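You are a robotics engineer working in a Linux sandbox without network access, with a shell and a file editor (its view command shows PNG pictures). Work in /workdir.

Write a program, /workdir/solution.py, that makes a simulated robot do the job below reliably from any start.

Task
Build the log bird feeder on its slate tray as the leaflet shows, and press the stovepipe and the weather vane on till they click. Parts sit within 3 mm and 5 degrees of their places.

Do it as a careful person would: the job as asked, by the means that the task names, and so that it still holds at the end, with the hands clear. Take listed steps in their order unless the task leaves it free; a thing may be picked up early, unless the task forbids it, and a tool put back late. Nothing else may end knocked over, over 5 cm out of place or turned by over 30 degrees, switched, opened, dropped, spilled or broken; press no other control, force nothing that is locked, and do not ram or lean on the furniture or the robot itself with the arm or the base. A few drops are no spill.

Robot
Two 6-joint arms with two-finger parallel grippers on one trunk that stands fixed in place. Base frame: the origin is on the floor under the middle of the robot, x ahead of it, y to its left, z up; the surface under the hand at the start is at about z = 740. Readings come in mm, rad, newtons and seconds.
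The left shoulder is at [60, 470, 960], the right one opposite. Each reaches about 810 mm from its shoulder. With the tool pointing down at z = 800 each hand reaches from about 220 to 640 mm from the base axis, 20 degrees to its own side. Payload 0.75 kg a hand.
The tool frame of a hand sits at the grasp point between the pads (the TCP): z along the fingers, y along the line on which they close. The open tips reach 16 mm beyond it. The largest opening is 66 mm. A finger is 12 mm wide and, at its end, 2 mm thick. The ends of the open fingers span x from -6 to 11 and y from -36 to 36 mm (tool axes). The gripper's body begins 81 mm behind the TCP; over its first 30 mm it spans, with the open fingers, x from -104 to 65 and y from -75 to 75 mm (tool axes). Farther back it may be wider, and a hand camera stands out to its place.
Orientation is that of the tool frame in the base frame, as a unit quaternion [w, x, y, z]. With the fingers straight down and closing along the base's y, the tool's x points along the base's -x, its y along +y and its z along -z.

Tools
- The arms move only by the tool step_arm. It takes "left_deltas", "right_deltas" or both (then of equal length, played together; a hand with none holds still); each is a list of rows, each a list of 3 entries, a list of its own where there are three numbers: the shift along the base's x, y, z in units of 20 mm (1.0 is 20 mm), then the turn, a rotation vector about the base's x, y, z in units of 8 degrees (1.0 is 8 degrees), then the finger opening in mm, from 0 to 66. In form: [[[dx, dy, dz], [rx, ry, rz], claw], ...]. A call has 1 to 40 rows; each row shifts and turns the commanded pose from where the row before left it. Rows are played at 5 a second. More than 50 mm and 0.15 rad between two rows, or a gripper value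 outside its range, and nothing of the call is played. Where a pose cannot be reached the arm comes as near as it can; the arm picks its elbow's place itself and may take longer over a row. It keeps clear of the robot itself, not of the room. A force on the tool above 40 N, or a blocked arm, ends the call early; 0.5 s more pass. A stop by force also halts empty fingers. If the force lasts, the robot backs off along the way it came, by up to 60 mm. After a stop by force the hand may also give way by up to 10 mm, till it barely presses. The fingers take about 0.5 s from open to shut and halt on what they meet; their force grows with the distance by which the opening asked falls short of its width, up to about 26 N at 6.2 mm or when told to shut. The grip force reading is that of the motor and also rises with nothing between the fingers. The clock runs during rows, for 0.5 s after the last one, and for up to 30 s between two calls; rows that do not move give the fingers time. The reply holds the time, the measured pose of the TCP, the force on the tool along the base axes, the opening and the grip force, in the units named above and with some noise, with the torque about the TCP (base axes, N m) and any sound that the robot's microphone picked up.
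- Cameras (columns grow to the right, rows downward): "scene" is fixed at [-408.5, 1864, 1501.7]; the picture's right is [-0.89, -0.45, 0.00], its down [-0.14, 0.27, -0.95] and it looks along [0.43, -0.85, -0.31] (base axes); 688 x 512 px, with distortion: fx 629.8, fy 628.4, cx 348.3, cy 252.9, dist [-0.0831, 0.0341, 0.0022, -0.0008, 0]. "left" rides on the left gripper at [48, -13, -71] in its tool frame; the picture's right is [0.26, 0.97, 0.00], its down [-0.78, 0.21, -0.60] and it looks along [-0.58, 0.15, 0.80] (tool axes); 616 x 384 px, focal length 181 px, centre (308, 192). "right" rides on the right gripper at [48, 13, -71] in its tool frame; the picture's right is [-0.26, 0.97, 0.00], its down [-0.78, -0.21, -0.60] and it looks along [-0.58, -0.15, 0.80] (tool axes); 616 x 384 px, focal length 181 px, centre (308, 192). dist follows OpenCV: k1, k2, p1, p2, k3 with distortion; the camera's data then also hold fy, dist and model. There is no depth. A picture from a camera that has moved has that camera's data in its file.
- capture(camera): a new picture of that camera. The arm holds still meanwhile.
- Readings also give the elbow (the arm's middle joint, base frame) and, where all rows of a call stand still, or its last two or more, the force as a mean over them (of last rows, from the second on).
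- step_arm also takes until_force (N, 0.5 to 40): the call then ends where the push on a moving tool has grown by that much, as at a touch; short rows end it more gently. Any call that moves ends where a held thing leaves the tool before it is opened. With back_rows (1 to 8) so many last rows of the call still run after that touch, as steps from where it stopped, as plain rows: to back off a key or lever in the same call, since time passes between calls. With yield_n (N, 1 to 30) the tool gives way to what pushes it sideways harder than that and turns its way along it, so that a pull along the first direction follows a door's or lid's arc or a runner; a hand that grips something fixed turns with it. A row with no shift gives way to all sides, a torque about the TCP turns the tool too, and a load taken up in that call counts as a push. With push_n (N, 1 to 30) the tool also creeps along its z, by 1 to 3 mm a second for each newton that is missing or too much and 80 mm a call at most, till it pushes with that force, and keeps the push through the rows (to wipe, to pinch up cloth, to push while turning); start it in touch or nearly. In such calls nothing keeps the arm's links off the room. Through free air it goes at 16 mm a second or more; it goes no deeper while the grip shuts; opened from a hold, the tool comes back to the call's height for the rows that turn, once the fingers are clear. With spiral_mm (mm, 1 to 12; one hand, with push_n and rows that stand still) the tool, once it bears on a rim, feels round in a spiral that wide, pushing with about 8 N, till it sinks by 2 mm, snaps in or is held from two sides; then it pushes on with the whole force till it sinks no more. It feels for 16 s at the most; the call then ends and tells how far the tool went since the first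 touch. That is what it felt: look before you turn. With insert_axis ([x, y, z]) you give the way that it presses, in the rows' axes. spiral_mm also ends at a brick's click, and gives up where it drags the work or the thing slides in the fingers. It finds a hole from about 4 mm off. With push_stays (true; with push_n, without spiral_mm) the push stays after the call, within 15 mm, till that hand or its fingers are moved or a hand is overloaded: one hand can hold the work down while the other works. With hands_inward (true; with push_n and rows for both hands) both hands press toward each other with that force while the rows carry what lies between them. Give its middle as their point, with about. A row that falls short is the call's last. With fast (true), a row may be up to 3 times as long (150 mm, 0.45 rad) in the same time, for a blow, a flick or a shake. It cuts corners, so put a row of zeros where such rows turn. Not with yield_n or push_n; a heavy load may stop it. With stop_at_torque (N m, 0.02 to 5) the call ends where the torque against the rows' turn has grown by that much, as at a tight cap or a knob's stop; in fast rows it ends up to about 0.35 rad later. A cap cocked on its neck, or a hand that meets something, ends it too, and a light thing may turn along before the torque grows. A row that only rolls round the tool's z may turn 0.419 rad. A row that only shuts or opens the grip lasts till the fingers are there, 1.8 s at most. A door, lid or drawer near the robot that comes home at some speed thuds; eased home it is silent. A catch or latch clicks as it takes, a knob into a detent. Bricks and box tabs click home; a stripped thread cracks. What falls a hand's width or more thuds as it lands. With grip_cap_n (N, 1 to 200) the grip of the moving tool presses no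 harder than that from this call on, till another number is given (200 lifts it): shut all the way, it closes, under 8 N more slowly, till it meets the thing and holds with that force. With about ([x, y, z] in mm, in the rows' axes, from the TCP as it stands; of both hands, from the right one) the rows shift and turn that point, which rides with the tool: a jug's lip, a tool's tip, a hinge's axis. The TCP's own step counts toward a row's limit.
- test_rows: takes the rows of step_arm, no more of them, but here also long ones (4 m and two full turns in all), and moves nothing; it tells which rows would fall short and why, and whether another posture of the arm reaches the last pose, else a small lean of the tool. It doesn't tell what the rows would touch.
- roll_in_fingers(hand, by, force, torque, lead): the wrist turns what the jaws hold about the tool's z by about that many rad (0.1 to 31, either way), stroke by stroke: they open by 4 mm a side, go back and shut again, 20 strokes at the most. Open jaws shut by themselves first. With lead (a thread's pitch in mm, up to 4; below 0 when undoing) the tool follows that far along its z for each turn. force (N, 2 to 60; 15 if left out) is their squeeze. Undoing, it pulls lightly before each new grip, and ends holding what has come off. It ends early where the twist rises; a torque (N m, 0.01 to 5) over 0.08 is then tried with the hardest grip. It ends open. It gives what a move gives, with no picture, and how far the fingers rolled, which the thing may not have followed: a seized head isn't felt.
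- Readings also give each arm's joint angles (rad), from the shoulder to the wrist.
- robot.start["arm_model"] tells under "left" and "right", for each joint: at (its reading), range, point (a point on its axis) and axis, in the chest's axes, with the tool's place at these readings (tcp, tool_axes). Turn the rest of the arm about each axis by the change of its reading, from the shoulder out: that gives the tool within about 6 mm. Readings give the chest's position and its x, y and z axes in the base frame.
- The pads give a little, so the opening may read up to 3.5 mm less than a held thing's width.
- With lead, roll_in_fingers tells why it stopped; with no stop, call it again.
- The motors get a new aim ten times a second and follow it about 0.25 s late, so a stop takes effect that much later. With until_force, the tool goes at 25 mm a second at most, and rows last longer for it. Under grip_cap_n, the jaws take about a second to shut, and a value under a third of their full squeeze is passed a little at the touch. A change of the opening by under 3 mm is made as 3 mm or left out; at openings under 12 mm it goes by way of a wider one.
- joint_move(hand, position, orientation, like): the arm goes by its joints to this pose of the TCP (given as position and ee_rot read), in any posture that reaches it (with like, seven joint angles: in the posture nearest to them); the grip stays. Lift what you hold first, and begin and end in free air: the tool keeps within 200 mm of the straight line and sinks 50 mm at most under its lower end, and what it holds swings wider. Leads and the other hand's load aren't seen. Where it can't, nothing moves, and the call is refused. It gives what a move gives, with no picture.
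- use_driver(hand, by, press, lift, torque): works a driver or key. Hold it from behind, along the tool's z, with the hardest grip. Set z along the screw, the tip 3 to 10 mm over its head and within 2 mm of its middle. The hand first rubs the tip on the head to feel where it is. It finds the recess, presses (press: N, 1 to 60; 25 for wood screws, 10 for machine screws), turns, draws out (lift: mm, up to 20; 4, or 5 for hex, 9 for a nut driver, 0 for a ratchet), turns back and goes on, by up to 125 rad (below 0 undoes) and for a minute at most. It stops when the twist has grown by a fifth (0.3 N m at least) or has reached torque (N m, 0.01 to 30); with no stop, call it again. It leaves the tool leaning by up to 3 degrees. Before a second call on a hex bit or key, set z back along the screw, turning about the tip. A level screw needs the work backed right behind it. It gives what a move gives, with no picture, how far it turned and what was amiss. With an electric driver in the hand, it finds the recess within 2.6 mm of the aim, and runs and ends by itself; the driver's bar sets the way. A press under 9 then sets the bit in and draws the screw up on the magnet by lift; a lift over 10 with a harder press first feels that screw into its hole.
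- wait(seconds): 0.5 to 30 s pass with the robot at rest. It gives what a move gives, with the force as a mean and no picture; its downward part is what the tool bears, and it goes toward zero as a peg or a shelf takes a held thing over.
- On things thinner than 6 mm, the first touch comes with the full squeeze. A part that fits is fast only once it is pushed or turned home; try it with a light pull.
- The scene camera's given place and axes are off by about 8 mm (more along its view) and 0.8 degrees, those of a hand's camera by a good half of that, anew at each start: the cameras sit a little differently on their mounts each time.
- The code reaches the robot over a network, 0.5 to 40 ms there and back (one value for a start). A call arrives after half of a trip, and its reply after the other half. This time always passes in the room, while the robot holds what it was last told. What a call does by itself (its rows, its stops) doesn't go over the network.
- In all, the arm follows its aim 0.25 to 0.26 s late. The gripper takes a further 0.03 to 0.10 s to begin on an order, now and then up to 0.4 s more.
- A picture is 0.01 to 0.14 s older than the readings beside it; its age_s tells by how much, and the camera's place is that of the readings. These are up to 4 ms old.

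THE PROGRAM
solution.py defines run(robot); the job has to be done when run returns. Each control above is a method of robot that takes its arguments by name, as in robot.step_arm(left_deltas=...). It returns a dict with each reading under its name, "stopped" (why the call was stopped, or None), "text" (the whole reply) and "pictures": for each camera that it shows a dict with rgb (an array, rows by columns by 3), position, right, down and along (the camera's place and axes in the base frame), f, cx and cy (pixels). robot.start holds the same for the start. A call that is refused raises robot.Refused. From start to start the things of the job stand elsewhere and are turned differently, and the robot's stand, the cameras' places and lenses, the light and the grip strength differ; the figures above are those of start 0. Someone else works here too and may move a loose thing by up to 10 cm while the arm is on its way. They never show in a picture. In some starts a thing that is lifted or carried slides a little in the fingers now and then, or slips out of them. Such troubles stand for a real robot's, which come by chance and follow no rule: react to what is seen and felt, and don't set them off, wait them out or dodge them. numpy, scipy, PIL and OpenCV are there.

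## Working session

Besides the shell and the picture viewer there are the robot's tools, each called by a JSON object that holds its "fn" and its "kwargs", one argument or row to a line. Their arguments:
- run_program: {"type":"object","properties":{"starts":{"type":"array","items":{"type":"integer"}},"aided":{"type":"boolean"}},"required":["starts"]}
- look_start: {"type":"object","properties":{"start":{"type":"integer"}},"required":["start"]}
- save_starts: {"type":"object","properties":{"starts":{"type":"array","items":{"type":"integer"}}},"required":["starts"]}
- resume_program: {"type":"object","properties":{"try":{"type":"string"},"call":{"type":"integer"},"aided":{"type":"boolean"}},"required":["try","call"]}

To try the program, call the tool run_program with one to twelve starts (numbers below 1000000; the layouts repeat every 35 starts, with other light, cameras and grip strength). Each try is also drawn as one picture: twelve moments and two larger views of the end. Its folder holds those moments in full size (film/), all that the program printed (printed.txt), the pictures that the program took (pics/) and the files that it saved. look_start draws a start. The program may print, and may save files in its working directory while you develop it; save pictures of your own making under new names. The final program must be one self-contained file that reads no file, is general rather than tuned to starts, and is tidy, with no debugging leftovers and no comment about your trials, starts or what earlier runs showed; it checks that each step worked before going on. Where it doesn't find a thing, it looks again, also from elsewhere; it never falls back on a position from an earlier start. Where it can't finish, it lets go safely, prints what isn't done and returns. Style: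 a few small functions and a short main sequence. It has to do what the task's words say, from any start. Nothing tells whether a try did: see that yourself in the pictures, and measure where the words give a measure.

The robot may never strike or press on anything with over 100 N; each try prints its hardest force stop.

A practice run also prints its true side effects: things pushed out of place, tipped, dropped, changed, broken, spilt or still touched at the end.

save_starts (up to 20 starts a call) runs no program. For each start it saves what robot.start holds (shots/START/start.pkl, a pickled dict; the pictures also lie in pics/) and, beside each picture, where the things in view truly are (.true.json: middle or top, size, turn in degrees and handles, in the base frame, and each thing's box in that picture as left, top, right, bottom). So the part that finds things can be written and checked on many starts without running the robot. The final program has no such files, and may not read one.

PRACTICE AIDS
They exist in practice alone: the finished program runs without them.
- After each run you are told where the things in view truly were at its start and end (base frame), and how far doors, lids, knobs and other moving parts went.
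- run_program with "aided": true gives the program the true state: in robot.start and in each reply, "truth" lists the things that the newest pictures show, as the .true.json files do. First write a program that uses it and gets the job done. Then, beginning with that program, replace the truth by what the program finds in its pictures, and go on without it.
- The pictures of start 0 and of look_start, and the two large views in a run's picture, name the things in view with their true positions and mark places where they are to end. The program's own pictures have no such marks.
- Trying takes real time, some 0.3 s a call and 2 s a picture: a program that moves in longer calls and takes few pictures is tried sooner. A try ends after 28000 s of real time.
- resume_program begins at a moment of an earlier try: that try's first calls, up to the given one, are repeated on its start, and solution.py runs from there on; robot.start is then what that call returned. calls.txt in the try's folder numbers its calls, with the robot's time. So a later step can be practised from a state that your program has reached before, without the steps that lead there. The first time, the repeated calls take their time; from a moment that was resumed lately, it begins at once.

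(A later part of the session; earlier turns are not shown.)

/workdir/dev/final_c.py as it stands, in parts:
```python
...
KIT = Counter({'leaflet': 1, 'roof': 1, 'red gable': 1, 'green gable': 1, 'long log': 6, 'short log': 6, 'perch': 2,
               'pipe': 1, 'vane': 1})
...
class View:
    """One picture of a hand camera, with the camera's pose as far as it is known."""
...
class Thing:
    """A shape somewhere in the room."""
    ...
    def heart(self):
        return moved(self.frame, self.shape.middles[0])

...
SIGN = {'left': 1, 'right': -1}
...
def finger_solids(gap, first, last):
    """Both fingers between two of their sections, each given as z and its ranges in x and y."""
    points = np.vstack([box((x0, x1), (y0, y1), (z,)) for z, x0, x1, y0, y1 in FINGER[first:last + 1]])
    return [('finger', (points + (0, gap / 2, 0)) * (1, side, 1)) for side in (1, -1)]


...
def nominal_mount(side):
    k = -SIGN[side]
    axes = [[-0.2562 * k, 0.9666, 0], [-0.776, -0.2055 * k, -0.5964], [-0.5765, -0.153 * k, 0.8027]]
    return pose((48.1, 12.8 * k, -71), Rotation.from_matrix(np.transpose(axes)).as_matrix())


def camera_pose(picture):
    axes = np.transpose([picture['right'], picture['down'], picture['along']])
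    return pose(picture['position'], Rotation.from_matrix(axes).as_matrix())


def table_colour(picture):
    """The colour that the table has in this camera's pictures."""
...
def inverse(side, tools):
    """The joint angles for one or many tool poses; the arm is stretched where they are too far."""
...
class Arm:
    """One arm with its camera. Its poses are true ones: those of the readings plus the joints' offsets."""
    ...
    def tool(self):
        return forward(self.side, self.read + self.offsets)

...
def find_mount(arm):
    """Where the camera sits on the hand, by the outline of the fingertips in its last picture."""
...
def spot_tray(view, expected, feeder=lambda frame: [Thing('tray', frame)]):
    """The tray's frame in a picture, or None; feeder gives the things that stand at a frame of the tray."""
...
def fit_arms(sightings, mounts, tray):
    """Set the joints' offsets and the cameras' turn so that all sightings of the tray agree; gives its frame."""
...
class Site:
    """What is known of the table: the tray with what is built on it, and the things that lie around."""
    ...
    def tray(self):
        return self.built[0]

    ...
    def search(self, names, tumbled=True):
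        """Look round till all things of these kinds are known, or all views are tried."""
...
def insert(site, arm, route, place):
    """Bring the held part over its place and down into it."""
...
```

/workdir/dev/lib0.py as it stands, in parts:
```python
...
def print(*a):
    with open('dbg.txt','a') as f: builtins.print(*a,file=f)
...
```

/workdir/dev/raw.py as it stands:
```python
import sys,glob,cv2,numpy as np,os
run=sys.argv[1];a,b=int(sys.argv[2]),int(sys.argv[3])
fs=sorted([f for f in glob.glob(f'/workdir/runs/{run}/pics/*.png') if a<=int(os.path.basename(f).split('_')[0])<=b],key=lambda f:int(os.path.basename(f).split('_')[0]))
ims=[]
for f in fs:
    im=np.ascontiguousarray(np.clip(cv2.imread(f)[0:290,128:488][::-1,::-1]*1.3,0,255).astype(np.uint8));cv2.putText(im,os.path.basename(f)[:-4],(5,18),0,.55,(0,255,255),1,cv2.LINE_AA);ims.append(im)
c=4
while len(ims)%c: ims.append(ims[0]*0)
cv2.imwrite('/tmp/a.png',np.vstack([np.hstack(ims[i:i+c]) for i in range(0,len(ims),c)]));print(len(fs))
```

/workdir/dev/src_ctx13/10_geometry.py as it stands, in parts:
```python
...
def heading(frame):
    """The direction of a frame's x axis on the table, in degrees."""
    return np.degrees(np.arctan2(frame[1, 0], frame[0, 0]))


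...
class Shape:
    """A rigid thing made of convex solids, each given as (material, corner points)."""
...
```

```bash
cd /workdir/dev; cat dev.py; echo ------; cat hooks.py; echo -----; cat t_plan.py; echo ----; cat sim.py | head -80
```

```text
import pickle,sys,glob,time,builtins,os
for _f in sorted(glob.glob('/workdir/dev/src/*.py')): exec(compile(open(_f).read(),_f,'exec'))
np.set_printoptions(precision=2,suppress=True,linewidth=220)
LOG=[]
COUNT=[0];SHOWN=[0]
def _s(x):
    if isinstance(x,np.ndarray): return '['+' '.join('%.1f'%v for v in x.ravel())+']'
    if isinstance(x,(float,np.floating)): return '%.2f'%x
    if isinstance(x,(list,tuple)): return '('+' '.join(map(_s,x))+')'
    return str(x)
def dbg(*a):
    with open('dbg.txt','a') as f: builtins.print(*map(_s,a),file=f)
def show(text,view,things,others=()):
    if not os.path.exists('dbg.txt') or os.getcwd()=='/workdir': return
    os.makedirs('shown',exist_ok=True);SHOWN[0]+=1;tag=f'{COUNT[0]:04d}_{text.split()[0]}'
    cv2.imwrite(f'shown/{tag}.jpg',draw(view,things,others,s=1.25,roi=(48,0,568,330),text=f'{COUNT[0]} {things[-1].name if things else ""} {text}'))
    pickle.dump(dict(pic=view.picture_file,camera=view.camera,white=view.white,hand=view.hand_args,things=[(t.name,t.frame) for t in things],others=[(t.name,t.frame) for t in others]),open(f'shown/{tag}.pkl','wb'))
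class Counting:
    def __init__(s,robot): s.r=robot;s.start=robot.start;s.Refused=robot.Refused
    def __getattr__(s,k):
        f=getattr(s.r,k)
        def g(**kw):
            COUNT[0]+=1;r=f(**kw)
            odd=[f'{k}={v}' for k,v in r.items() if not k.startswith(('left_','right_','chest','stops so far','stopped in')) and k not in('time','text','pictures','truth','taken') and 'joints allow' not in k and 'head pan' not in k and v is not None]
            if odd: dbg('      [%d]'%COUNT[0],' '.join(odd)[:300])
            if k=='capture':
                p=r['pictures'][kw['camera']];os.makedirs('raw',exist_ok=True);s.last=os.path.abspath(f'raw/{COUNT[0]:04d}.pkl');pickle.dump(p,open(s.last,'wb'))
            return r
        return g
_look=Arm.look
def _look2(self):
    v=_look(self);v.picture_file=self.robot.last;v.hand_args=(self.gap,self.mount)
    pickle.dump(dict(pic=v.picture_file,camera=v.camera,white=v.white,hand=v.hand_args,side=self.side,read=self.read,things=[],others=[]),open(v.picture_file[:-4]+'v.pkl','wb'));return v
Arm.look=_look2
def load_shown(path):
    D=pickle.load(open(path,'rb'));gap,mount=D['hand']
    v=View(pickle.load(open(D['pic'],'rb')),D['camera'],D['white'],[(Shape(finger_solids(gap,0,1)+finger_solids(gap,1,5)),inv(mount))])
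    return v,[Thing(*t) for t in D['things']],[Thing(*t) for t in D['others']]
def save_state(site,k):
    T=lambda L:[(t.name,t.frame) for t in L]
    pickle.dump(dict(call=COUNT[0],k=k,arms=[{a:b for a,b in vars(A).items() if a not in('robot','reply','load','load_','picture')}|{'load_':A.load and (A.load.name,A.load.frame)} for A in site.arms],site={a:T(b) if a in('built','loose','lost') else b for a,b in vars(site).items() if a not in('arms','tried','steps')}),open(f'state{k:02d}.pkl','wb'))
def load_state(robot,path):
    D=pickle.load(open(path,'rb'));COUNT[0]=D['call'];arms=[]
    for d in D['arms']:
        A=Arm.__new__(Arm);vars(A).update(d);A.robot=robot;A.clicked=False;A.knocks=0;A.load=Thing(*d['load_']) if d.get('load_') else None;arms.append(A)
    site=Site(arms,np.eye(4))
    for a,b in D['site'].items(): setattr(site,a,[Thing(*t) for t in b] if a in('built','loose','lost') else b)
    site.steps=list(STEPS[D['k']:])
    return site,D['k']
def dev_run(robot,state=None,upto=19,hook=None):
    robot=Counting(robot);t0=time.time();c0=time.process_time()
    site,k0=load_state(robot,state) if state else (get_ready(robot),0)
    try:
        if hook and not hook.startswith('late_'):
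            save_state(site,k0);exec(open(os.path.dirname(__file__)+'/hooks.py').read(),globals());globals()[hook](site)
        for k,step in list(enumerate(leaflet_steps()))[k0:upto]:
            save_state(site,k);dbg('STEP',k,step[0],'call',COUNT[0],'t',round(time.time()-t0),'cpu',round(time.process_time()-c0))
            install(site)
        if upto==19:
            save_state(site,upto)
            if hook and hook.startswith('late_'): exec(open(os.path.dirname(__file__)+'/hooks.py').read(),globals());globals()[hook](site)
            for perch in STEPS[:2]: dbg('RECHECK call',COUNT[0]);recheck(site,perch)
        save_state(site,20);dbg('END call',COUNT[0],'t',round(time.time()-t0),'cpu',round(time.process_time()-c0))
    except (Failure,Setback,robot.Refused) as e: dbg('FAILURE',e);print('FAILURE',e)
    if upto==19 and len(site.built)==20:
        for A in site.arms:
            v=site.look_at(A,moved(site.tray.frame,np.array([0,0,160.])),product((220,260,300),(0,),(35,20),(0,20,-20)))
            if v is not None and (tray:=site.sight(v,(0,0,160),[])) is not None:
                F=site.feeder(tray)
                for j in [j for j,t in enumerate(F) if t.name in('roof','pipe','vane')]:
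                    O=[t for t in F if t is not F[j]];q,seen=measure(v,F[j],O);dbg('  final',seen.name,q,misfit(seen.frame,F[j].frame))
                show('final',v,[seen],O)
    withdraw(site)
def draw(view,things,others=(),s=2,roi=(108,0,508,260),gain=1.5,text=''):
    im=cv2.resize(np.clip(view.rgb[...,::-1]*gain,0,255).astype(np.uint8),None,fx=s,fy=s,interpolation=cv2.INTER_CUBIC)
    if things:
      points,normals,inner,outer,weight,*_=visible_edges(view,things,others,3.0)
      px=view.pixels(points)
      if len(px):
        off,st=edge_strengths(view,px,normals,inner,outer,2)
        good=((st>0.12)&(abs(off)<1.2)).any(1)
        for p,g in zip(px,good): cv2.circle(im,tuple(((p+.5)*s*16-8).astype(int)),14,(0,255,0) if g else (255,0,255),-1,cv2.LINE_AA,4)
    im=np.ascontiguousarray(im[int(roi[1]*s):int(roi[3]*s),int(roi[0]*s):int(roi[2]*s)][::-1,::-1]);cv2.putText(im,text,(5,18),0,.55,(0,255,255),1,cv2.LINE_AA);return im
def sheet(ims,cols,path='/tmp/a.png'):
    ims=list(ims)
    while len(ims)%cols: ims.append(ims[0]*0)
    cv2.imwrite(path,np.vstack([np.hstack(ims[i:i+cols]) for i in range(0,len(ims),cols)]))
def white_of(p):
    v=View(p,camera_pose(p),None);px=np.stack(np.meshgrid(np.arange(0,616,3),np.arange(0,135,3)),-1)
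    P=v.on_level(px,740);m=(P[...,0]>290)&(P[...,0]<600)&(abs(P[...,1])<450)
    c=v.colours(px)[m];ch=np.log(c[:,0]+4)-np.log(c[:,2]+4)
    k=(abs(ch-0.28)<0.2)&(c[:,1]>np.percentile(c[:,1],40))
    return np.median(c[k],0)
def diff(a,b):
    "a relative to b, world axes"
    return np.r_[a[:3,3]-b[:3,3],np.degrees(turn_vector(a[:3,:3]@b[:3,:3].T))]
def rel(a,b):
    d=inv(b)@a;return np.r_[d[:3,3],np.degrees(turn_vector(d[:3,:3]))]
def truth_things(T):
    return [(t['name'].replace('birch ',''),pose(t['centre'][:2]+[746 if 'perch' in t['name'] else 752],spin(Z,t['yaw']))) for t in T if 'roof' not in t['name']]
def all_truth(s):
    import json;T={}
    for f in glob.glob(f'/workdir/shots/{s%35}/pics/*.true.json'):
        for t in json.load(open(f))['things']: T[t['name'],tuple(t['centre'])]=t
    return truth_things(T.values())
def load_views(run,survey=True):
    D=pickle.load(open(f'/workdir/runs/{run}/log.pkl','rb'));V=[]
    for l in D['log']:
        if survey is not None and bool(l.get('survey'))!=survey: continue
        off,mount,white=D['arms'][l['side']]
        fingers=Shape(finger_solids(l['gap'],0,1)+finger_solids(l['gap'],1,5))
        V.append(View(l['pic'],forward(l['side'],l['read']+off)@mount,white,[(fingers,inv(mount))]))
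    return V,D['tray']
def survey_views(run):
    "the 14 survey views of a full run, and the tray"
    if os.path.exists(f'/workdir/runs/{run}/log.pkl'): return load_views(run)
    D=pickle.load(open(f'/workdir/runs/{run}/state00.pkl','rb'))
    fs=[f for f in sorted(glob.glob(f'/workdir/runs/{run}/raw/*v.pkl')) if int(f[-9:-5])<=D['call']]
    V=[load_shown(f)[0] for f in fs];return [v for v,f in zip(V,fs) if int(f[-9:-5])>35],D['site']['built'][0][1]
_play=Arm.play
TRACE=[]
def _play2(self,*a,**k):
    try: _play(self,*a,**k)
    finally:
        r=self.reply;TRACE.append(dict(call=COUNT[0],side=self.side,aim=self.aim.copy(),read=self.read.copy(),wrench=np.r_[r[self.side+'_force'],r[self.side+'_ft_torque']],gap=self.gap))
        if len(TRACE)%5==0: pickle.dump(TRACE,open('trace.pkl','wb'))
Arm.play=_play2
------
def far(site):
    "tow the farthest log till it can be taken, then take it and set it down"
    R=lambda t:min(norm((t.heart-shoulder(s))[:2]) for s in SIGN)
    for n in range(6):
        try:
            site.search({t.name for t in site.lost})
            log=max((t for t in site.loose if 'log' in t.name),key=R)
            move=route_for(site,log.name,log).start([log],direct=False)
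            dbg('FAR',log.name,log.heart,heading(log.frame),R(log),bool(move))
            if n and move: break
            pull=tow(site,log)
            if not pull: dbg('no tow');break
            drag(site,log,*pull)
        except Setback as s:
            dbg('SETBACK',s);recover(site)
def drops(site,p=0.45,most=7):
    "let held parts fall on their way"
    rng=np.random.default_rng(int(abs(site.tray.frame[0,3])*1000));glide=Arm.glide;left=[most];last=[None]
    def g(self,*goals,step=12,**o):
        key=(len(site.built),self.load and self.load.name)
        if self.load and step==30 and left[0] and key!=last[0]:
            last[0]=key
            if rng.random()<p*DROPW.get(self.load.name,1):
                left[0]-=1;glide(self,*goals[:rng.integers(1,len(goals)+1)],step=30,rests=0);dbg('  DROP',self.load.name,self.held.heart)
                try: self.grip(66)
                finally: self.grip(0)
                raise Setback('injected drop')
        glide(self,*goals,step=step,**o)
    Arm.glide=g
DROPW={'long log':.5,'short log':.5}
def turnvane(site):
    part=site.built.pop();place=STEPS[-1][1];stances=pressings('vane');costs=stance_costs(site,part,part.frame@stances)
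    side,st=np.unravel_index(costs.argmin(),costs.shape);arm=site.arms[side];stance=stances[st]
    with site.including(part):
        site.go(arm,raised(part.frame@stance,35),opening=20)
        for k in range(4):
            view=arm.look();tray=site.sight(view,place[:3,3],[],None,site.tray.frame)
            q,seen=measure(view,part.at(tray@place),site.feeder(tray));dbg('TURN',k,q,misfit(seen.frame,tray@place),tray[:3,3],heading(tray));print('vane',k,round(q,2),misfit(seen.frame,tray@place))
            if k in(1,2): straighten(arm,tray@place@stance)
            arm.glide(raised(tray@place@stance,16),step=5,rests=2)
        arm.glide(raised(arm.tool,40),step=6)
    site.built.append(part)

def knock(site,i,dx,dy,yaw,dz=13):
    "take a perch and let it go beside its seat, then forget about it"
    step=STEPS[i];site.reopen(step);part=Thing('perch',site.tray.frame@step[1]);site.loose.append(part);site.tried=[]
    for n in range(4):
        try:
            site.search({'perch'});part=[t for t in site.loose if t.name=='perch'][0]
            move=route_for(site,'perch',part).start([part]);take(site,*move);break
        except Setback as s: dbg('  knock setback',s);recover(site)
    arm=move[1];tray=survey(site,arm,route_for(site,'perch').place(arm));s=np.sign(step[1][1,3])
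    h=arm.held.frame;c=moved(tray,step[1][:3,3]+(dx,s*dy,dz));hd=(heading(h)-heading(tray)+90)%180-90
    tool=arm.bringing(pose(c,spin(Z,s*yaw-hd)@h[:3,:3]));arm.glide(tool,step=4,rests=2);arm.settle(tool,(1,1,2));let_go(site,arm)
    site.lost=[];site.tick_off();dbg('KNOCKED',i,dx,dy,yaw,'call',COUNT[0])
def late_knocks(site):
    for perch in STEPS[:2]: dbg('RECHECK call',COUNT[0]);recheck(site,perch)
    for i,*how in ((1,0,6,0),(0,0,4,4),(1,0,4,-4)):
        knock(site,i,*how);recheck(site,STEPS[i]);dbg('RECHECKED call',COUNT[0])
-----
import sys; sys.path.insert(0,'/workdir/dev')
from sim import *
G['dbg']=print
n=20
for seed in range(3):
  rng=np.random.default_rng([n,seed]);L=[Thing(*t) for t in pickle.load(open(f'/workdir/dev/layout{n}.pkl','rb'))]
  site=Site([fake_arm(s,rng) for s in SIGN],L[0].frame);v=min(L,key=lambda t:norm(t.heart[:2]-(650,39)));site.loose=[L[1],v]
  opts=list(product((0,20,-20,35,-35,50,-50),(0,180),(0,15,-15,28,-28,40,-40),(24,-24,36,-36,42,-42),PITCHES))
  H=np.array([pinch((s,0,-3+abs(r)/7),y+k,r,p,4) for s,y,k,r,p in opts]);tools=v.frame@H
  P,M=hand_points(36);rel=Relief(site.besides(v))
  arm=site.arms[0]
  st=np.maximum(arm.strain(tools),arm.strain(standoff(tools)));ok=np.flatnonzero(np.isfinite(st));d=rel.dip(tools[ok],P,M)
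  print(arm.side,len(ok),(d<2).sum())
  c=np.array([abs(o[0])/12+abs(o[2])/5+abs(o[3])/6+(o[4]/45)**2 for o in opts])[ok]+d.clip(0)
  for j in np.argsort(c)[:6]: i=ok[j];print('   ',opts[i],H[i,:3,1],'strain %.2f'%st[i],'dip %.1f'%d[j],arm.joints(tools[i]))
----
import sys; sys.path.insert(0,'/workdir/dev')
import dev
from dev import *
from multiprocessing import Pool
G=vars(dev)
def fake_arm(side,rng):
    A=Arm.__new__(Arm);A.side=side;A.offsets=np.radians(rng.normal(0,1.0,6));A.mount=nominal_mount(side);A.load=None;A.parked=True;A.gap=66;return A
def one(arg):
    n,seed=arg
    rng=np.random.default_rng([n,seed]);L=[Thing(*t) for t in pickle.load(open(f'/workdir/dev/layout{n}.pkl','rb'))]
    site=Site([fake_arm(s,rng) for s in SIGN],L[0].frame);site.loose=L[1:];out=[];t0=time.time();last=[''];notes=[]
    def dbg(*a):
        if a[0]=='   astray' and len(site.built)==1 and a[4]>a[3]+1 and not out: notes.append(f'{a[1]} {a[3]:.1f}->{a[4]:.1f}')
        if a[0]=='  start': last[0]=a[4][5:]+'/'+a[5][6:]
    G['dbg']=dbg
    def take(site,part,arm,grasp):
        site.tried.append((part.name,arm,grasp));site.loose.remove(part);arm.load=part.at(inv(grasp));out.append((part.name[0] if part.name!='pipe' else 'I') if part.name!='roof' else 'R')
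        if float(last[0].split('/')[0])>8: out.append('['+last[0]+']')
        if seed and float(last[0].split('/')[1])<0: pass
    def set_down(site,arm,spot):
        arm_name=arm.load.name;site.loose.append(arm.load.at(spot));arm.load=None;out.append('^' if abs(spot[2,0])>.9 and 'log' in arm_name else '>')
    def let_go(site,arm,room=0): arm.load=None;out.append(' ')
    N=lambda *a:True
    def insert(site,arm,route,place):
        if route.name in PRESSED: out.append('(%.0f)'%((arm.bringing(site.tray.frame@place)@arm.mount)[2,3]-(site.tray.frame@place)[2,3]))
    def lose(thing): raise Failure('unreachable %s %s'%(thing.name,thing.heart.round()))
    def drag(site,log,arm,stance,shift):
        s=np.sign(moved(stance,TIPS)[0]);L=log.shape.high[0]-22
        p=moved(log.frame,s*L*X);q=moved(log.frame,-s*0.6*L*X)
        for _ in range(10): p=p+shift/10;q=p+unit(q-p)*1.6*L
        d=unit(p-q)*s;site.loose[site.loose.index(log)]=log.at(pose(p-s*L*d,spin(Z,np.degrees(np.arctan2(d[1],d[0])))));out.append('D%.0f '%norm(shift))
    if len(sys.argv)>1 and seed>=100:
        for name,rot in (('long log',spin(X,90)),('short log',spin(X,90)),('long log',spin(X,45)),('red gable',spin(X,95.3))):
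            i=rng.choice([i for i,t in enumerate(site.loose) if t.name==name]);t=site.loose[i];site.loose[i]=t.at(pose(t.heart*(1,1,0),spin(Z,heading(t.frame)))@resting(name,rot))
    G.update(drag=drag,take=take,set_down=set_down,let_go=let_go,insert=insert,inspect=N,seat_perch=N,press_home=N);site.search=lambda names:None;site.lose=lose
    try:
        if os.environ.get('LAST'):
            site.built+=[Thing(k,site.tray.frame@p) for k,p,_ in STEPS[:17]];site.loose=[t for t in site.loose if t.name in('leaflet','pipe','vane')]
        while len(site.built)<20: install(site)
    except Failure as e: out.append('FAIL '+str(e))
    return f'{n:2d} {time.time()-t0:3.0f}s '+''.join(out)+' | '+', '.join(notes)
if __name__=='__main__':
    ns=[int(a) for a in sys.argv[2:]] or sorted(int(f[19:-4]) for f in glob.glob('/workdir/dev/layout*.pkl'))
    with Pool(2) as p:
        for r in p.imap(one,[(n,int(sys.argv[1])) for n in ns]): print(r,flush=True)
```

```bash
cd /workdir/runs; head -c 1500 057_start7137/calls.txt; echo; for r in 057_start7137 057_start7141; do echo $r; python - <<EOF
import json,glob,os,numpy as np
fs=sorted(glob.glob('/workdir/runs/$r/pics/*_[lr]*.json'),key=lambda f:int(os.path.basename(f).split('_')[0]))
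out=[]
for f in fs:
    j=json.load(open(f));p=np.array(j['position']);a=np.array(j['along'])
    out.append('%s(%d,%d,%d)'%(os.path.basename(f)[:-5].replace('_left','L').replace('_right','R'),*p))
print(len(out));print(' '.join(out[60:200]))
EOF
done
```

```text
1 0.9 s joint_move
2 5.1 s step_arm
3 5.8 s joint_move
4 8.9 s step_arm
5 8.9 s capture
6 11.6 s step_arm
7 11.6 s capture
8 17.2 s step_arm
9 17.2 s capture
10 25.8 s step_arm
11 25.8 s capture
12 28.7 s step_arm
13 28.8 s capture
14 37.5 s step_arm
15 38.5 s step_arm
16 38.5 s capture
17 43.9 s step_arm
18 43.9 s capture
19 49.5 s step_arm
20 54.0 s step_arm
21 54.0 s capture
22 56.7 s step_arm
23 56.7 s capture
24 62.6 s step_arm
25 62.6 s capture
26 71.5 s step_arm
27 71.5 s capture
28 74.5 s step_arm
29 74.6 s capture
30 83.5 s step_arm
31 84.4 s step_arm
32 84.4 s capture
33 90.1 s step_arm
34 90.1 s capture
35 95.9 s step_arm
36 98.2 s step_arm
37 98.2 s capture
38 101.6 s step_arm
39 101.6 s capture
40 105.6 s step_arm
41 105.6 s capture
42 108.7 s step_arm
43 108.7 s capture
44 112.1 s step_arm
45 112.1 s capture
46 115.2 s step_arm
47 115.3 s capture
48 119.6 s step_arm
49 119.6 s capture
50 123.5 s step_arm
51 123.5 s capture
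52 129.0 s step_arm
53 131.2 s step_arm
54 131.2 s capture
55 134.6 s step_arm
56 134.6 s capture
57 138.5 s step_arm
58 138.5 s capture
59 141.5 s step_arm
60 141.5 s capture
61 144.6 s step_arm
62 144.7 s capture
63 147.8 s step_arm
64 147.8 s capture
65 182.2 s step_arm
66 182.2 s capture
67 185.2 s step_arm
68 186.7 s step_arm
69 188.7 s step_arm
70 188.7 s capture
71 194.4 s step_arm
72 194.4 s capture
73 197.1 s step_arm
74 198.0 s step_arm
75 198.9 s step_arm
76 199.9 s step_arm
77 201.2 s step_arm
78 203.7 s step_arm
79 206.1 s step_ar
057_start7137
647
205R(265,57,841) 212R(274,88,833) 215R(424,-36,911) 217R(423,-38,900) 219R(423,-37,887) 223R(422,-38,877) 231R(397,-154,919) 234L(504,197,898) 238L(504,188,880) 242L(520,62,962) 244L(523,63,946) 246L(523,61,938) 249L(524,59,930) 257L(401,149,917) 259L(495,518,892) 266L(495,493,879) 268L(546,18,960) 271L(548,18,945) 273L(551,21,941) 276L(550,19,935) 283L(436,102,929) 286L(539,345,898) 293L(542,363,883) 295L(479,-8,963) 297L(476,-7,947) 299L(478,-8,942) 302L(479,-7,937) 311L(375,110,927) 314R(381,126,896) 320L(424,340,824) 327L(426,310,822) 329L(399,-56,902) 331L(394,-58,890) 334L(392,-57,882) 337L(398,-59,872) 343L(408,66,940) 345L(380,181,899) 352L(378,164,882) 356L(505,61,963) 358L(507,61,947) 360L(507,61,945) 362L(509,61,938) 368L(397,149,938) 371L(614,412,887) 378L(610,385,878) 380L(548,20,957) 382L(548,18,941) 384L(549,18,940) 386L(550,21,932) 394L(434,105,952) 396L(664,444,871) 403L(668,433,859) 405L(484,277,861) 410L(453,330,895) 418L(450,346,878) 420L(476,-3,960) 422L(474,-5,946) 424L(476,-3,942) 427L(479,-3,938) 434L(373,112,952) 437L(592,272,876) 444L(590,263,862) 446L(343,-10,859) 452R(312,-23,867) 458R(323,-6,853) 460R(436,-31,935) 462R(437,-32,918) 464R(436,-33,913) 467R(434,-36,909) 472R(394,-150,967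) 475L(584,190,833) 483L(583,193,832) 488L(619,161,898) 494L(396,148,962) 496L(359,72,959) 498L(513,161,956) 501L(603,129,902) 506L(398,148,963) 508L(360,71,958) 510L(524,159,954) 513L(633,167,881) 520L(400,145,962) 522L(360,72,959) 524L(519,156,954) 526L(628,139,896) 531L(398,149,963) 533L(361,73,960) 536L(532,152,958) 538L(566,168,818) 543L(403,147,963) 545L(363,71,959) 547L(526,159,948) 551L(402,147,964) 553L(362,72,960) 555L(538,120,939) 560L(402,148,964) 562L(362,72,961) 564L(540,120,940) 568L(400,150,963) 570L(363,72,960) 572L(538,120,939) 574L(576,166,1036) 576L(255,395,999) 578L(283,178,996) 580L(434,379,998) 582L(583,404,992) 585L(529,206,985) 587L(509,302,1002) 589L(263,25,998) 591L(546,126,951) 594R(243,-387,1008) 596R(273,-177,1010) 598R(423,-365,1015) 600R(570,-402,1004) 602R(521,-208,996) 604R(507,-310,1013) 606R(296,-503,880) 610R(406,-72,961) 613R(355,5,962) 615R(184,-461,988) 617R(228,-531,1062) 619R(264,-280,902) 623R(404,-73,962) 625R(355,6,961) 627R(323,-333,990) 629R(394,-379,1065) 631R(240,-387,1008) 633R(275,-176,1012) 635R(423,-362,1009) 637R(568,-400,1005) 639R(522,-207,997) 642R(506,-308,1013) 645L(256,400,998) 647L(281,180,999) 649L(435,380,1005) 651L(584,405,995) 653L(531,207,988) 655L(510,304,1002) 657L(262,27,999) 659L(549,127,953)
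057_start7141
603
204R(398,-134,917) 207L(491,188,897) 213L(495,178,885) 217L(523,55,964) 219L(525,56,945) 221L(527,57,934) 229L(386,149,920) 231L(543,385,891) 236L(551,359,883) 238L(550,15,966) 240L(552,14,950) 242L(553,15,941) 250L(423,107,931) 252L(301,406,896) 257L(301,423,878) 260L(480,-8,966) 262L(479,-11,953) 264L(480,-11,944) 266L(480,-10,940) 274L(361,115,931) 276L(351,318,827) 281L(352,289,820) 284L(396,-59,904) 286L(398,-58,887) 288L(398,-57,880) 290L(397,-57,875) 296L(397,71,946) 298L(575,197,900) 304L(575,180,885) 307L(508,56,964) 309L(508,58,950) 311L(509,59,938) 318L(387,151,944) 320L(643,466,891) 326L(646,436,882) 328L(547,18,965) 331L(549,16,949) 333L(551,16,944) 335L(551,16,939) 341L(423,108,956) 343L(658,350,865) 348L(360,118,956) 350L(310,39,953) 352L(482,1,997) 356L(360,118,957) 358L(307,39,952) 362R(410,-60,971) 364R(457,-98,1056) 366R(258,-389,1001) 368R(282,-162,997) 370R(436,-373,1001) 372R(584,-393,993) 374R(531,-192,987) 376R(510,-290,1005) 379L(244,393,1010) 381L(270,180,1010) 384L(428,370,1010) 386L(571,401,1004) 388L(517,207,996) 390L(503,312,1013) 392L(249,24,1010) 394L(537,137,957) 398L(359,118,956) 401L(308,39,952) 403L(620,303,936) 407L(359,118,957) 409L(310,38,952) 411L(622,305,936) 415L(360,119,956) 418L(309,38,952) 420L(620,306,936) 424L(358,119,957) 426L(308,38,952) 428L(619,306,935) 430L(641,374,1030) 432L(242,394,1010) 434L(269,180,1009) 436L(427,369,1010) 439L(571,402,1004) 441L(518,205,997) 443L(503,311,1014) 445L(250,23,1010) 447L(540,137,955) 450R(260,-388,1000) 452R(282,-165,998) 454R(438,-373,1000) 456R(584,-392,993) 458R(530,-196,987) 460R(511,-291,1005) 463R(308,-423,1043) 465R(343,-169,1041) 467R(439,-435,1042) 469R(599,-445,1035) 471R(559,-237,1026) 473R(563,-262,1047) 477L(300,441,1048) 479L(345,189,1047) 481L(425,444,1050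) 483L(590,466,1043) 485L(572,251,1036) 487L(571,282,1054) 490L(308,69,1052) 492L(590,132,1024) 496R(543,-83,978) 500R(371,-98,952) 502R(323,-27,950) 504R(466,-109,964) 507R(518,-142,1062) 509R(258,-390,1001) 511R(284,-165,997) 513R(438,-370,1000) 515R(583,-393,994) 517R(530,-192,987) 519R(509,-291,1007) 522L(244,393,1008) 524L(271,179,1009) 526L(427,369,1009) 528L(571,402,1005) 530L(517,208,996) 532L(503,313,1014) 534L(250,23,1009) 536L(537,138,957) 539L(300,442,1048) 541L(344,190,1046) 543L(424,445,1049) 545L(588,466,1042) 547L(571,249,1036) 549L(570,283,1053) 551L(307,72,1051) 553L(589,132,1024) 557R(309,-422,1042) 559R(343,-169,1043) 561R(439,-433,1043) 563R(599,-442,1036) 565R(561,-239,1030) 567R(563,-263,1047) 570R(270,-336,961) 572R(267,-113,957) 574R(484,-352,962) 576R(613,-348,957)
```

```bash
cd /workdir; python dev/raw.py 057_start7137 475 574; cp /tmp/a.png /tmp/b.png; python dev/raw.py 057_start7141 341 352; python - <<'EOF'
import cv2
a=cv2.imread('/tmp/b.png');print(a.shape);cv2.imwrite('/tmp/b.png',a[:290*5])
EOF
```

```text
32
5
(2320, 1440, 3)
```

View /tmp/b.png

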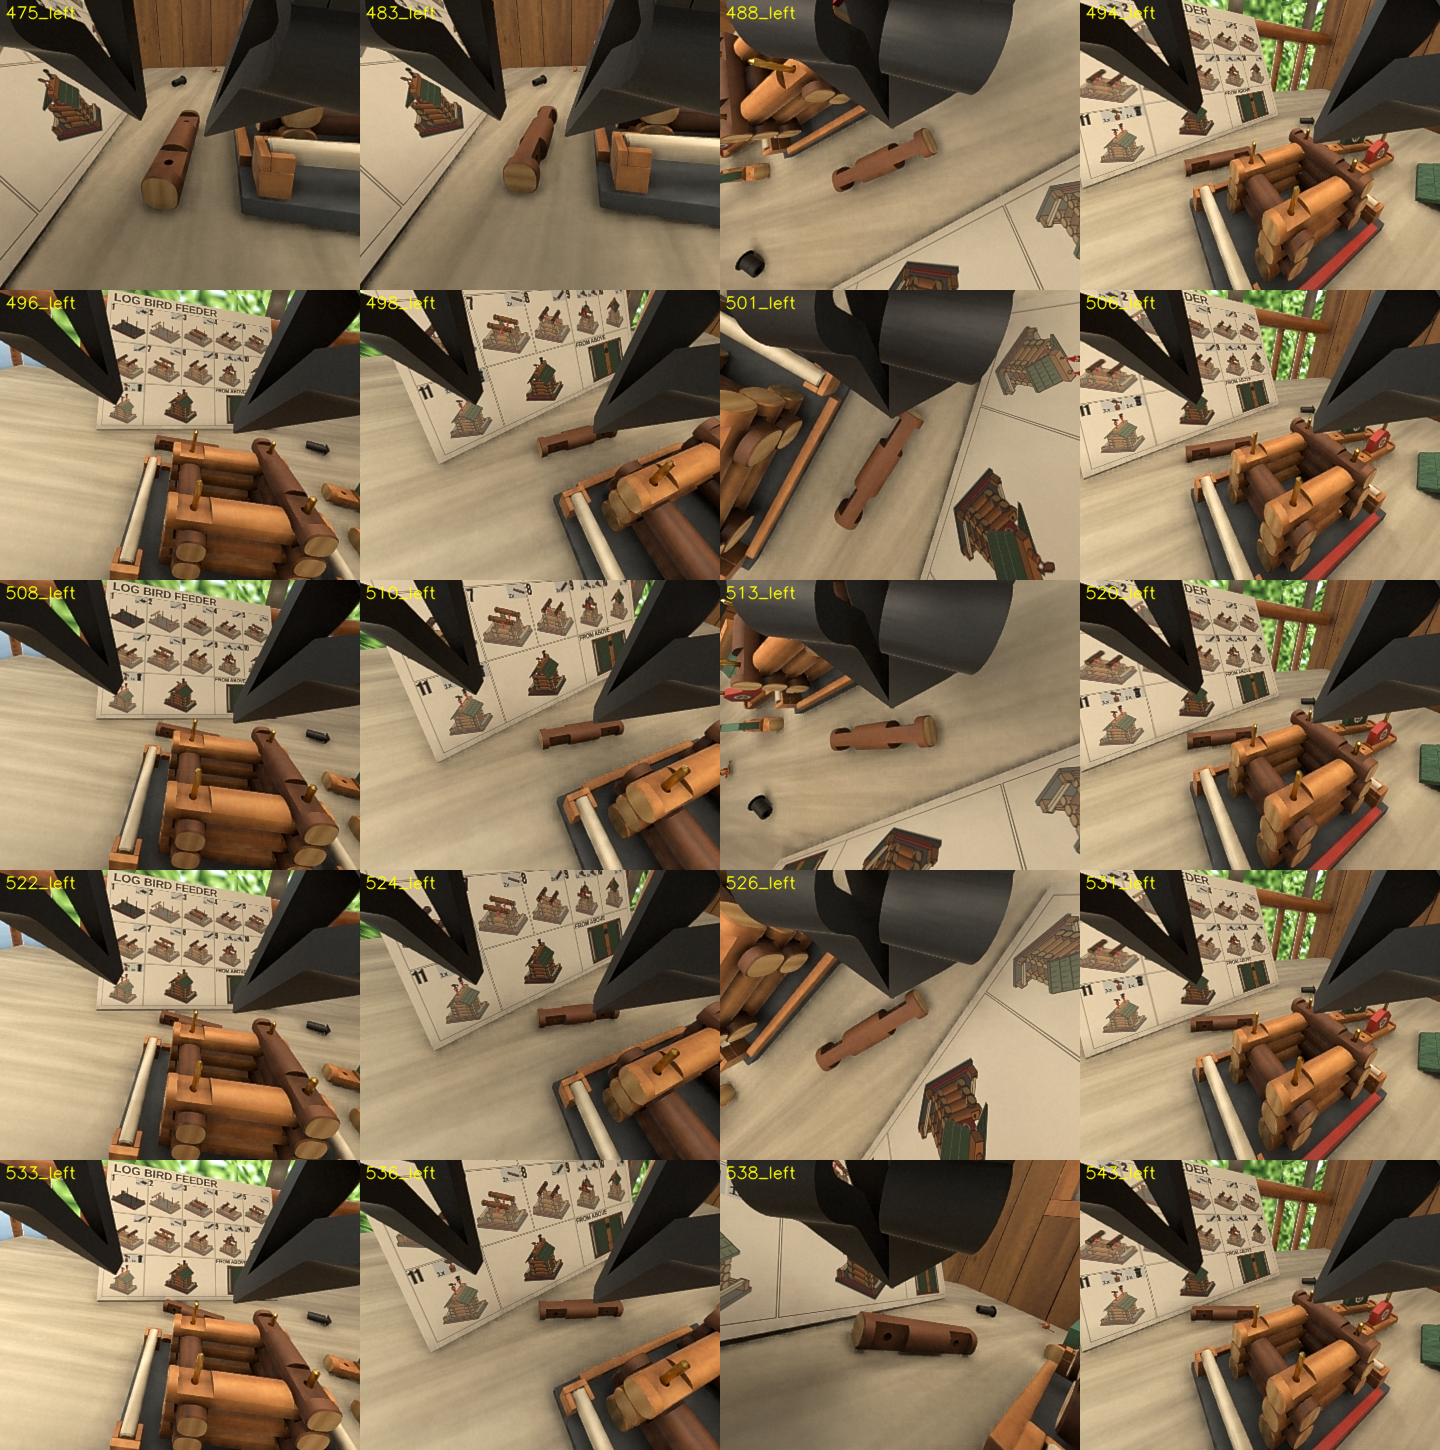

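View /tmp/a.png

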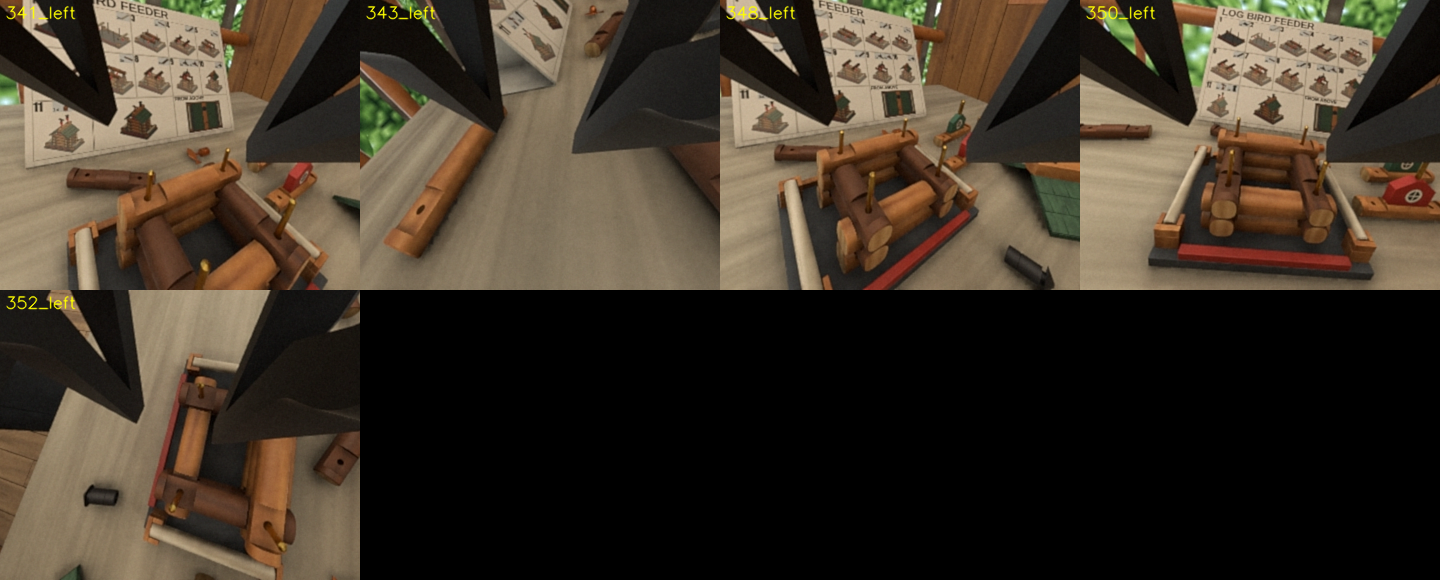

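```bash
cd /workdir/dev; cat src/10_geometry.py | sed -n 1,136p | grep -v '^$' | head -120; cat > mkstate.py <<'EOF'
"""rebuild the calibration of a finished run from its pictures"""
import sys; sys.path.insert(0,'/workdir/dev')
import dev, json
from dev import *
G=vars(dev);G['dbg']=lambda *a:None
def picture(run,n):
    f=glob.glob(f'/workdir/runs/{run}/pics/{n:03d}_[lr]*.png')[0];j=json.load(open(f[:-4]+'.json'))
    p={k:np.array(v) if isinstance(v,list) else v for k,v in j.items()};p['rgb']=cv2.imread(f)[...,::-1].copy();return ('left' if 'left' in os.path.basename(f) else 'right'),p
def numbers(run): return sorted({int(os.path.basename(f).split('_')[0]) for f in glob.glob(f'/workdir/runs/{run}/pics/*_[lr]*.png')})
def view_of(arm,p,gap=66):
    arm.picture=p;arm.read=inverse(arm.side,camera_pose(p)@inv(nominal_mount(arm.side)))
    return View(p,arm.tool@arm.mount,arm.white,[(Shape(finger_solids(gap,0,1)+finger_solids(gap,1,5)),inv(arm.mount))])
def rebuild(run):
    path=f'/workdir/runs/{run}/rebuilt.pkl'
    if not os.path.exists(path):
        arms={}
        for side in SIGN:
            f=f'/workdir/runs/{run}/pics/000_{side}';p={k:np.array(v) if isinstance(v,list) else v for k,v in json.load(open(f+'.json')).items()};p['rgb']=cv2.imread(f+'.png')[...,::-1].copy()
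            A=Arm.__new__(Arm);A.side=side;A.picture=p;A.offsets=np.zeros(6);A.mount=nominal_mount(side);A.white=table_colour(p);A.gap=66;A.opening=66.;A.load=None;A.parked=False;A.astray=True;A.slack=np.zeros(6);arms[side]=A
        mounts={A:[find_mount(A)] for A in arms.values()};sightings=[];tray=None
        for n in numbers(run)[1:15]:
            side,p=picture(run,n);A=arms[side];v=view_of(A,p);mounts[A].append(find_mount(A));seen=spot_tray(v,[] if tray is None else [tray])
            if seen is not None: sightings.append((A,A.read,inv(v.camera)@seen));tray=fit_arms(sightings,mounts,seen if tray is None else tray)
        site=Site(list(arms.values()),tray);V=[]
        for n in numbers(run)[15:29]:
            side,p=picture(run,n);V.append(view_of(arms[side],p))
        site.rounds=lambda:iter([(V,0.47)]);site.search(KIT,tumbled=False)
        pickle.dump(dict(arms=[{k:v for k,v in vars(A).items() if k!='picture'} for A in site.arms],tray=tray,loose=[(t.name,t.frame) for t in site.loose]),open(path,'wb'))
    D=pickle.load(open(path,'rb'));arms=[]
    for d in D['arms']: A=Arm.__new__(Arm);vars(A).update(d);arms.append(A)
    site=Site(arms,D['tray']);site.loose=[Thing(*t) for t in D['loose']];return site
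if __name__=='__main__':
    s=rebuild(sys.argv[1]);print(s.tray.frame[:3,3],heading(s.tray.frame),[np.degrees(a.offsets) for a in s.arms])
    for t in s.loose: print(t.name,t.heart.round(),round(heading(t.frame)))
EOF
(python mkstate.py 057_start7137 > /tmp/s1.txt 2>&1 &); python mkstate.py 057_start7141 > /tmp/s2.txt 2>&1; sleep 5; cat /tmp/s1.txt /tmp/s2.txt
```

```text
# ---------------------------------------------------------------- poses
X, Y, Z = np.eye(3)
DOWNWARD = np.diag([-1.0, 1.0, -1.0])
def pose(position=(0, 0, 0), rotation=np.eye(3)):
    result = np.eye(4)
    result[:3, :3], result[:3, 3] = rotation, position
    return result
def turn(vector):
    """The rotation matrix of a rotation vector."""
    return cv2.Rodrigues(np.array(vector, float))[0]
def spin(axis, degrees):
    return turn(axis * np.radians(degrees))
def turn_vector(rotation):
    return Rotation.from_matrix(rotation).as_rotvec()
def shifted(frame, offset):
    return pose(offset) @ frame
def raised(frame, height):
    return shifted(frame, (0, 0, height))
def moved(frame, points):
    return points @ frame[:3, :3].T + frame[:3, 3]
def unit(vectors):
    return vectors / (norm(vectors, axis=-1, keepdims=True) + 1e-12)
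def between(start, end, step):
    """Poses on the straight way from start to end, about step millimetres apart; a radian counts as 150."""
    shift, twist = end[:3, 3] - start[:3, 3], turn_vector(end[:3, :3] @ start[:3, :3].T)
    shares = np.linspace(0, 1, int(max(norm(shift), 150 * norm(twist)) / step) + 2)[1:]
    return np.array([pose(start[:3, 3] + share * shift, turn(share * twist) @ start[:3, :3]) for share in shares])
def misfit(frame, place):
    """How a frame lies off its place, along and about the place's axes, in millimetres and degrees."""
    relative = inv(place) @ frame
    return np.concatenate([relative[:3, 3], np.degrees(turn_vector(relative[:3, :3]))])
def heading(frame):
    """The direction of a frame's x axis on the table, in degrees."""
    return np.degrees(np.arctan2(frame[1, 0], frame[0, 0]))
# ---------------------------------------------------------------- shapes
class Shape:
    """A rigid thing made of convex solids, each given as (material, corner points)."""
    def __init__(self, solids):
        self.materials = np.array([MATERIAL[name] for name, _ in solids])
        self.corners = np.vstack([points for _, points in solids])
        self.middles = np.array([np.mean(points, axis=0) for _, points in solids])
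        planes, ends, sides, owners, first = [], [], [], [], 0
        for index, (_, points) in enumerate(solids):
            hull = ConvexHull(points)
            planes.append(np.unique(hull.equations.round(5) + 0.0, axis=0))
            normals = hull.equations[:, :3]
            for face, corner in np.argwhere(hull.neighbors > np.arange(len(normals))[:, None]):
                pair = normals[[face, hull.neighbors[face, corner]]]
                if pair[0] @ pair[1] < 0.9999:
                    ends.append(first + np.delete(hull.simplices[face], corner))
                    sides.append(pair)
                    owners.append(index)
            first += len(points)
        self.ends, self.sides, self.owners = np.array(ends), np.array(sides), np.array(owners)
        self.planes = np.vstack(planes).astype(np.float32)
        self.starts = np.cumsum([0] + [len(group) for group in planes[:-1]])
        self.low, self.high = self.corners.min(axis=0), self.corners.max(axis=0)
        self.filling = np.vstack([lattice(*zip(points.min(axis=0), points.max(axis=0)), 25) for _, points in solids])
    def hit(self, eye, rays):
        """How far along each ray from the eye the shape is met, and the material there."""
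        depth, material = np.full(len(rays), np.inf), np.zeros(len(rays), int)
        with np.errstate(all='ignore'):
            slabs = (np.array([self.low, self.high]) - eye)[:, None] / rays
            near = slabs.min(axis=0).max(axis=1) <= slabs.max(axis=0).min(axis=1)
            if near.any():
                slope = rays[near].astype(np.float32) @ self.planes[:, :3].T
                reach = -(self.planes @ np.append(eye, 1).astype(np.float32)) / slope
                enter = np.maximum.reduceat(np.where(slope < 0, reach, -np.inf), self.starts, axis=1)
                leave = np.minimum.reduceat(np.where(slope >= 0, reach, np.inf), self.starts, axis=1)
                enter[(enter > leave) | (enter < 0)] = np.inf
                depth[near], material[near] = enter.min(axis=1), self.materials[enter.argmin(axis=1)]
        return depth, material * np.isfinite(depth)
def box(x, y, z):
    return np.array([(a, b, c) for a in x for b in y for c in z], float)
def lattice(x, y, z, step):
    """Points about step apart that fill a box."""
    return box(*(np.linspace(low, high, int((high - low) / step + 1.7)) for low, high in (x, y, z)))
def both(half):
    return -half, half
def lathe(profile, x=0.0, y=0.0, sides=16):
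    """The points of a solid of revolution about an upright axis, from (z, radius) pairs."""
    angles = np.arange(sides) * 2 * np.pi / sides
    return np.array([(x + r * np.cos(a), y + r * np.sin(a), z) for z, r in profile for a in angles])
def rod(profile, squareness, sides=24):
    """The points of a rod along x with a rounded square section, from (x, half width) pairs."""
    angles = np.arange(sides) * 2 * np.pi / sides
    ring = np.column_stack([np.cos(angles), np.sin(angles)])
    ring /= norm(ring, squareness, axis=1, keepdims=True)
    return np.array([(x, *(half * point)) for x, half in profile for point in ring])
def plate(outline, thickness):
    """The points of a flat plate in the x-z plane."""
    return np.array([(x, y, z) for x, z in outline for y in both(thickness / 2)], float)
def disc(x, z, radius):
    return 'hole', lathe([(z - 0.05, radius), (z + 0.05, radius)], x)
[504.66   1.97 754.  ] 0.8685658709800497 [array([ 0.37,  0.3 , -0.49, -0.25,  0.95,  0.38]), array([ 1.21,  0.68, -0.61, -3.13, -0.15,  0.8 ])]
leaflet [759. -64. 781.] 16
roof [ 380. -299.  796.] -73
red gable [ 508. -220.  752.] 90
green gable [ 566. -233.  750.] 80
long log [504. 390. 752.] 92
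long log [674. 367. 752.] 67
long log [439. 390. 752.] 88
long log [340. 429. 753.] 98
long log [601. 373. 752.] 85
long log [555. 353. 753.] 89
short log [299. 167. 752.] 77
short log [498. 216. 752.] 80
short log [626.  59. 752.] 93
short log [597. 203. 753.] 79
short log [372. 176. 752.] 72
short log [434. 208. 751.] 87
perch [300. -36. 745.] 81
perch [371. -66. 747.] 105
pipe [ 700. -228.  751.] -120
vane [ 629. -467.  748.] 3
[500.8    1.73 754.  ] 0.18566839001616717 [array([-0.  ,  0.27, -0.31,  0.9 ,  1.8 ,  0.4 ]), array([-1.25, -0.18,  0.28,  3.37,  0.91,  1.09])]
leaflet [ 722. -164.  780.] -3
roof [ 372. -262.  796.] -130
red gable [ 505. -195.  751.] 92
green gable [ 576. -246.  751.] 96
long log [358. 369. 752.] 89
long log [708. 274. 751.] 83
long log [429. 353. 752.] 101
long log [542. 339. 752.] 107
long log [316. 414. 751.] 89
long log [632. 421. 751.] 94
short log [561. 190. 752.] 88
short log [613. 266. 752.] 102
short log [480. 207. 752.] 91
short log [308. 170. 751.] 69
short log [633.  52. 751.] 63
short log [380. 189. 752.] 97
perch [300. -19. 745.] 81
perch [359.  28. 746.] 81
pipe [368. -87. 750.] -168
vane [ 640. -123.  748.] -1
```

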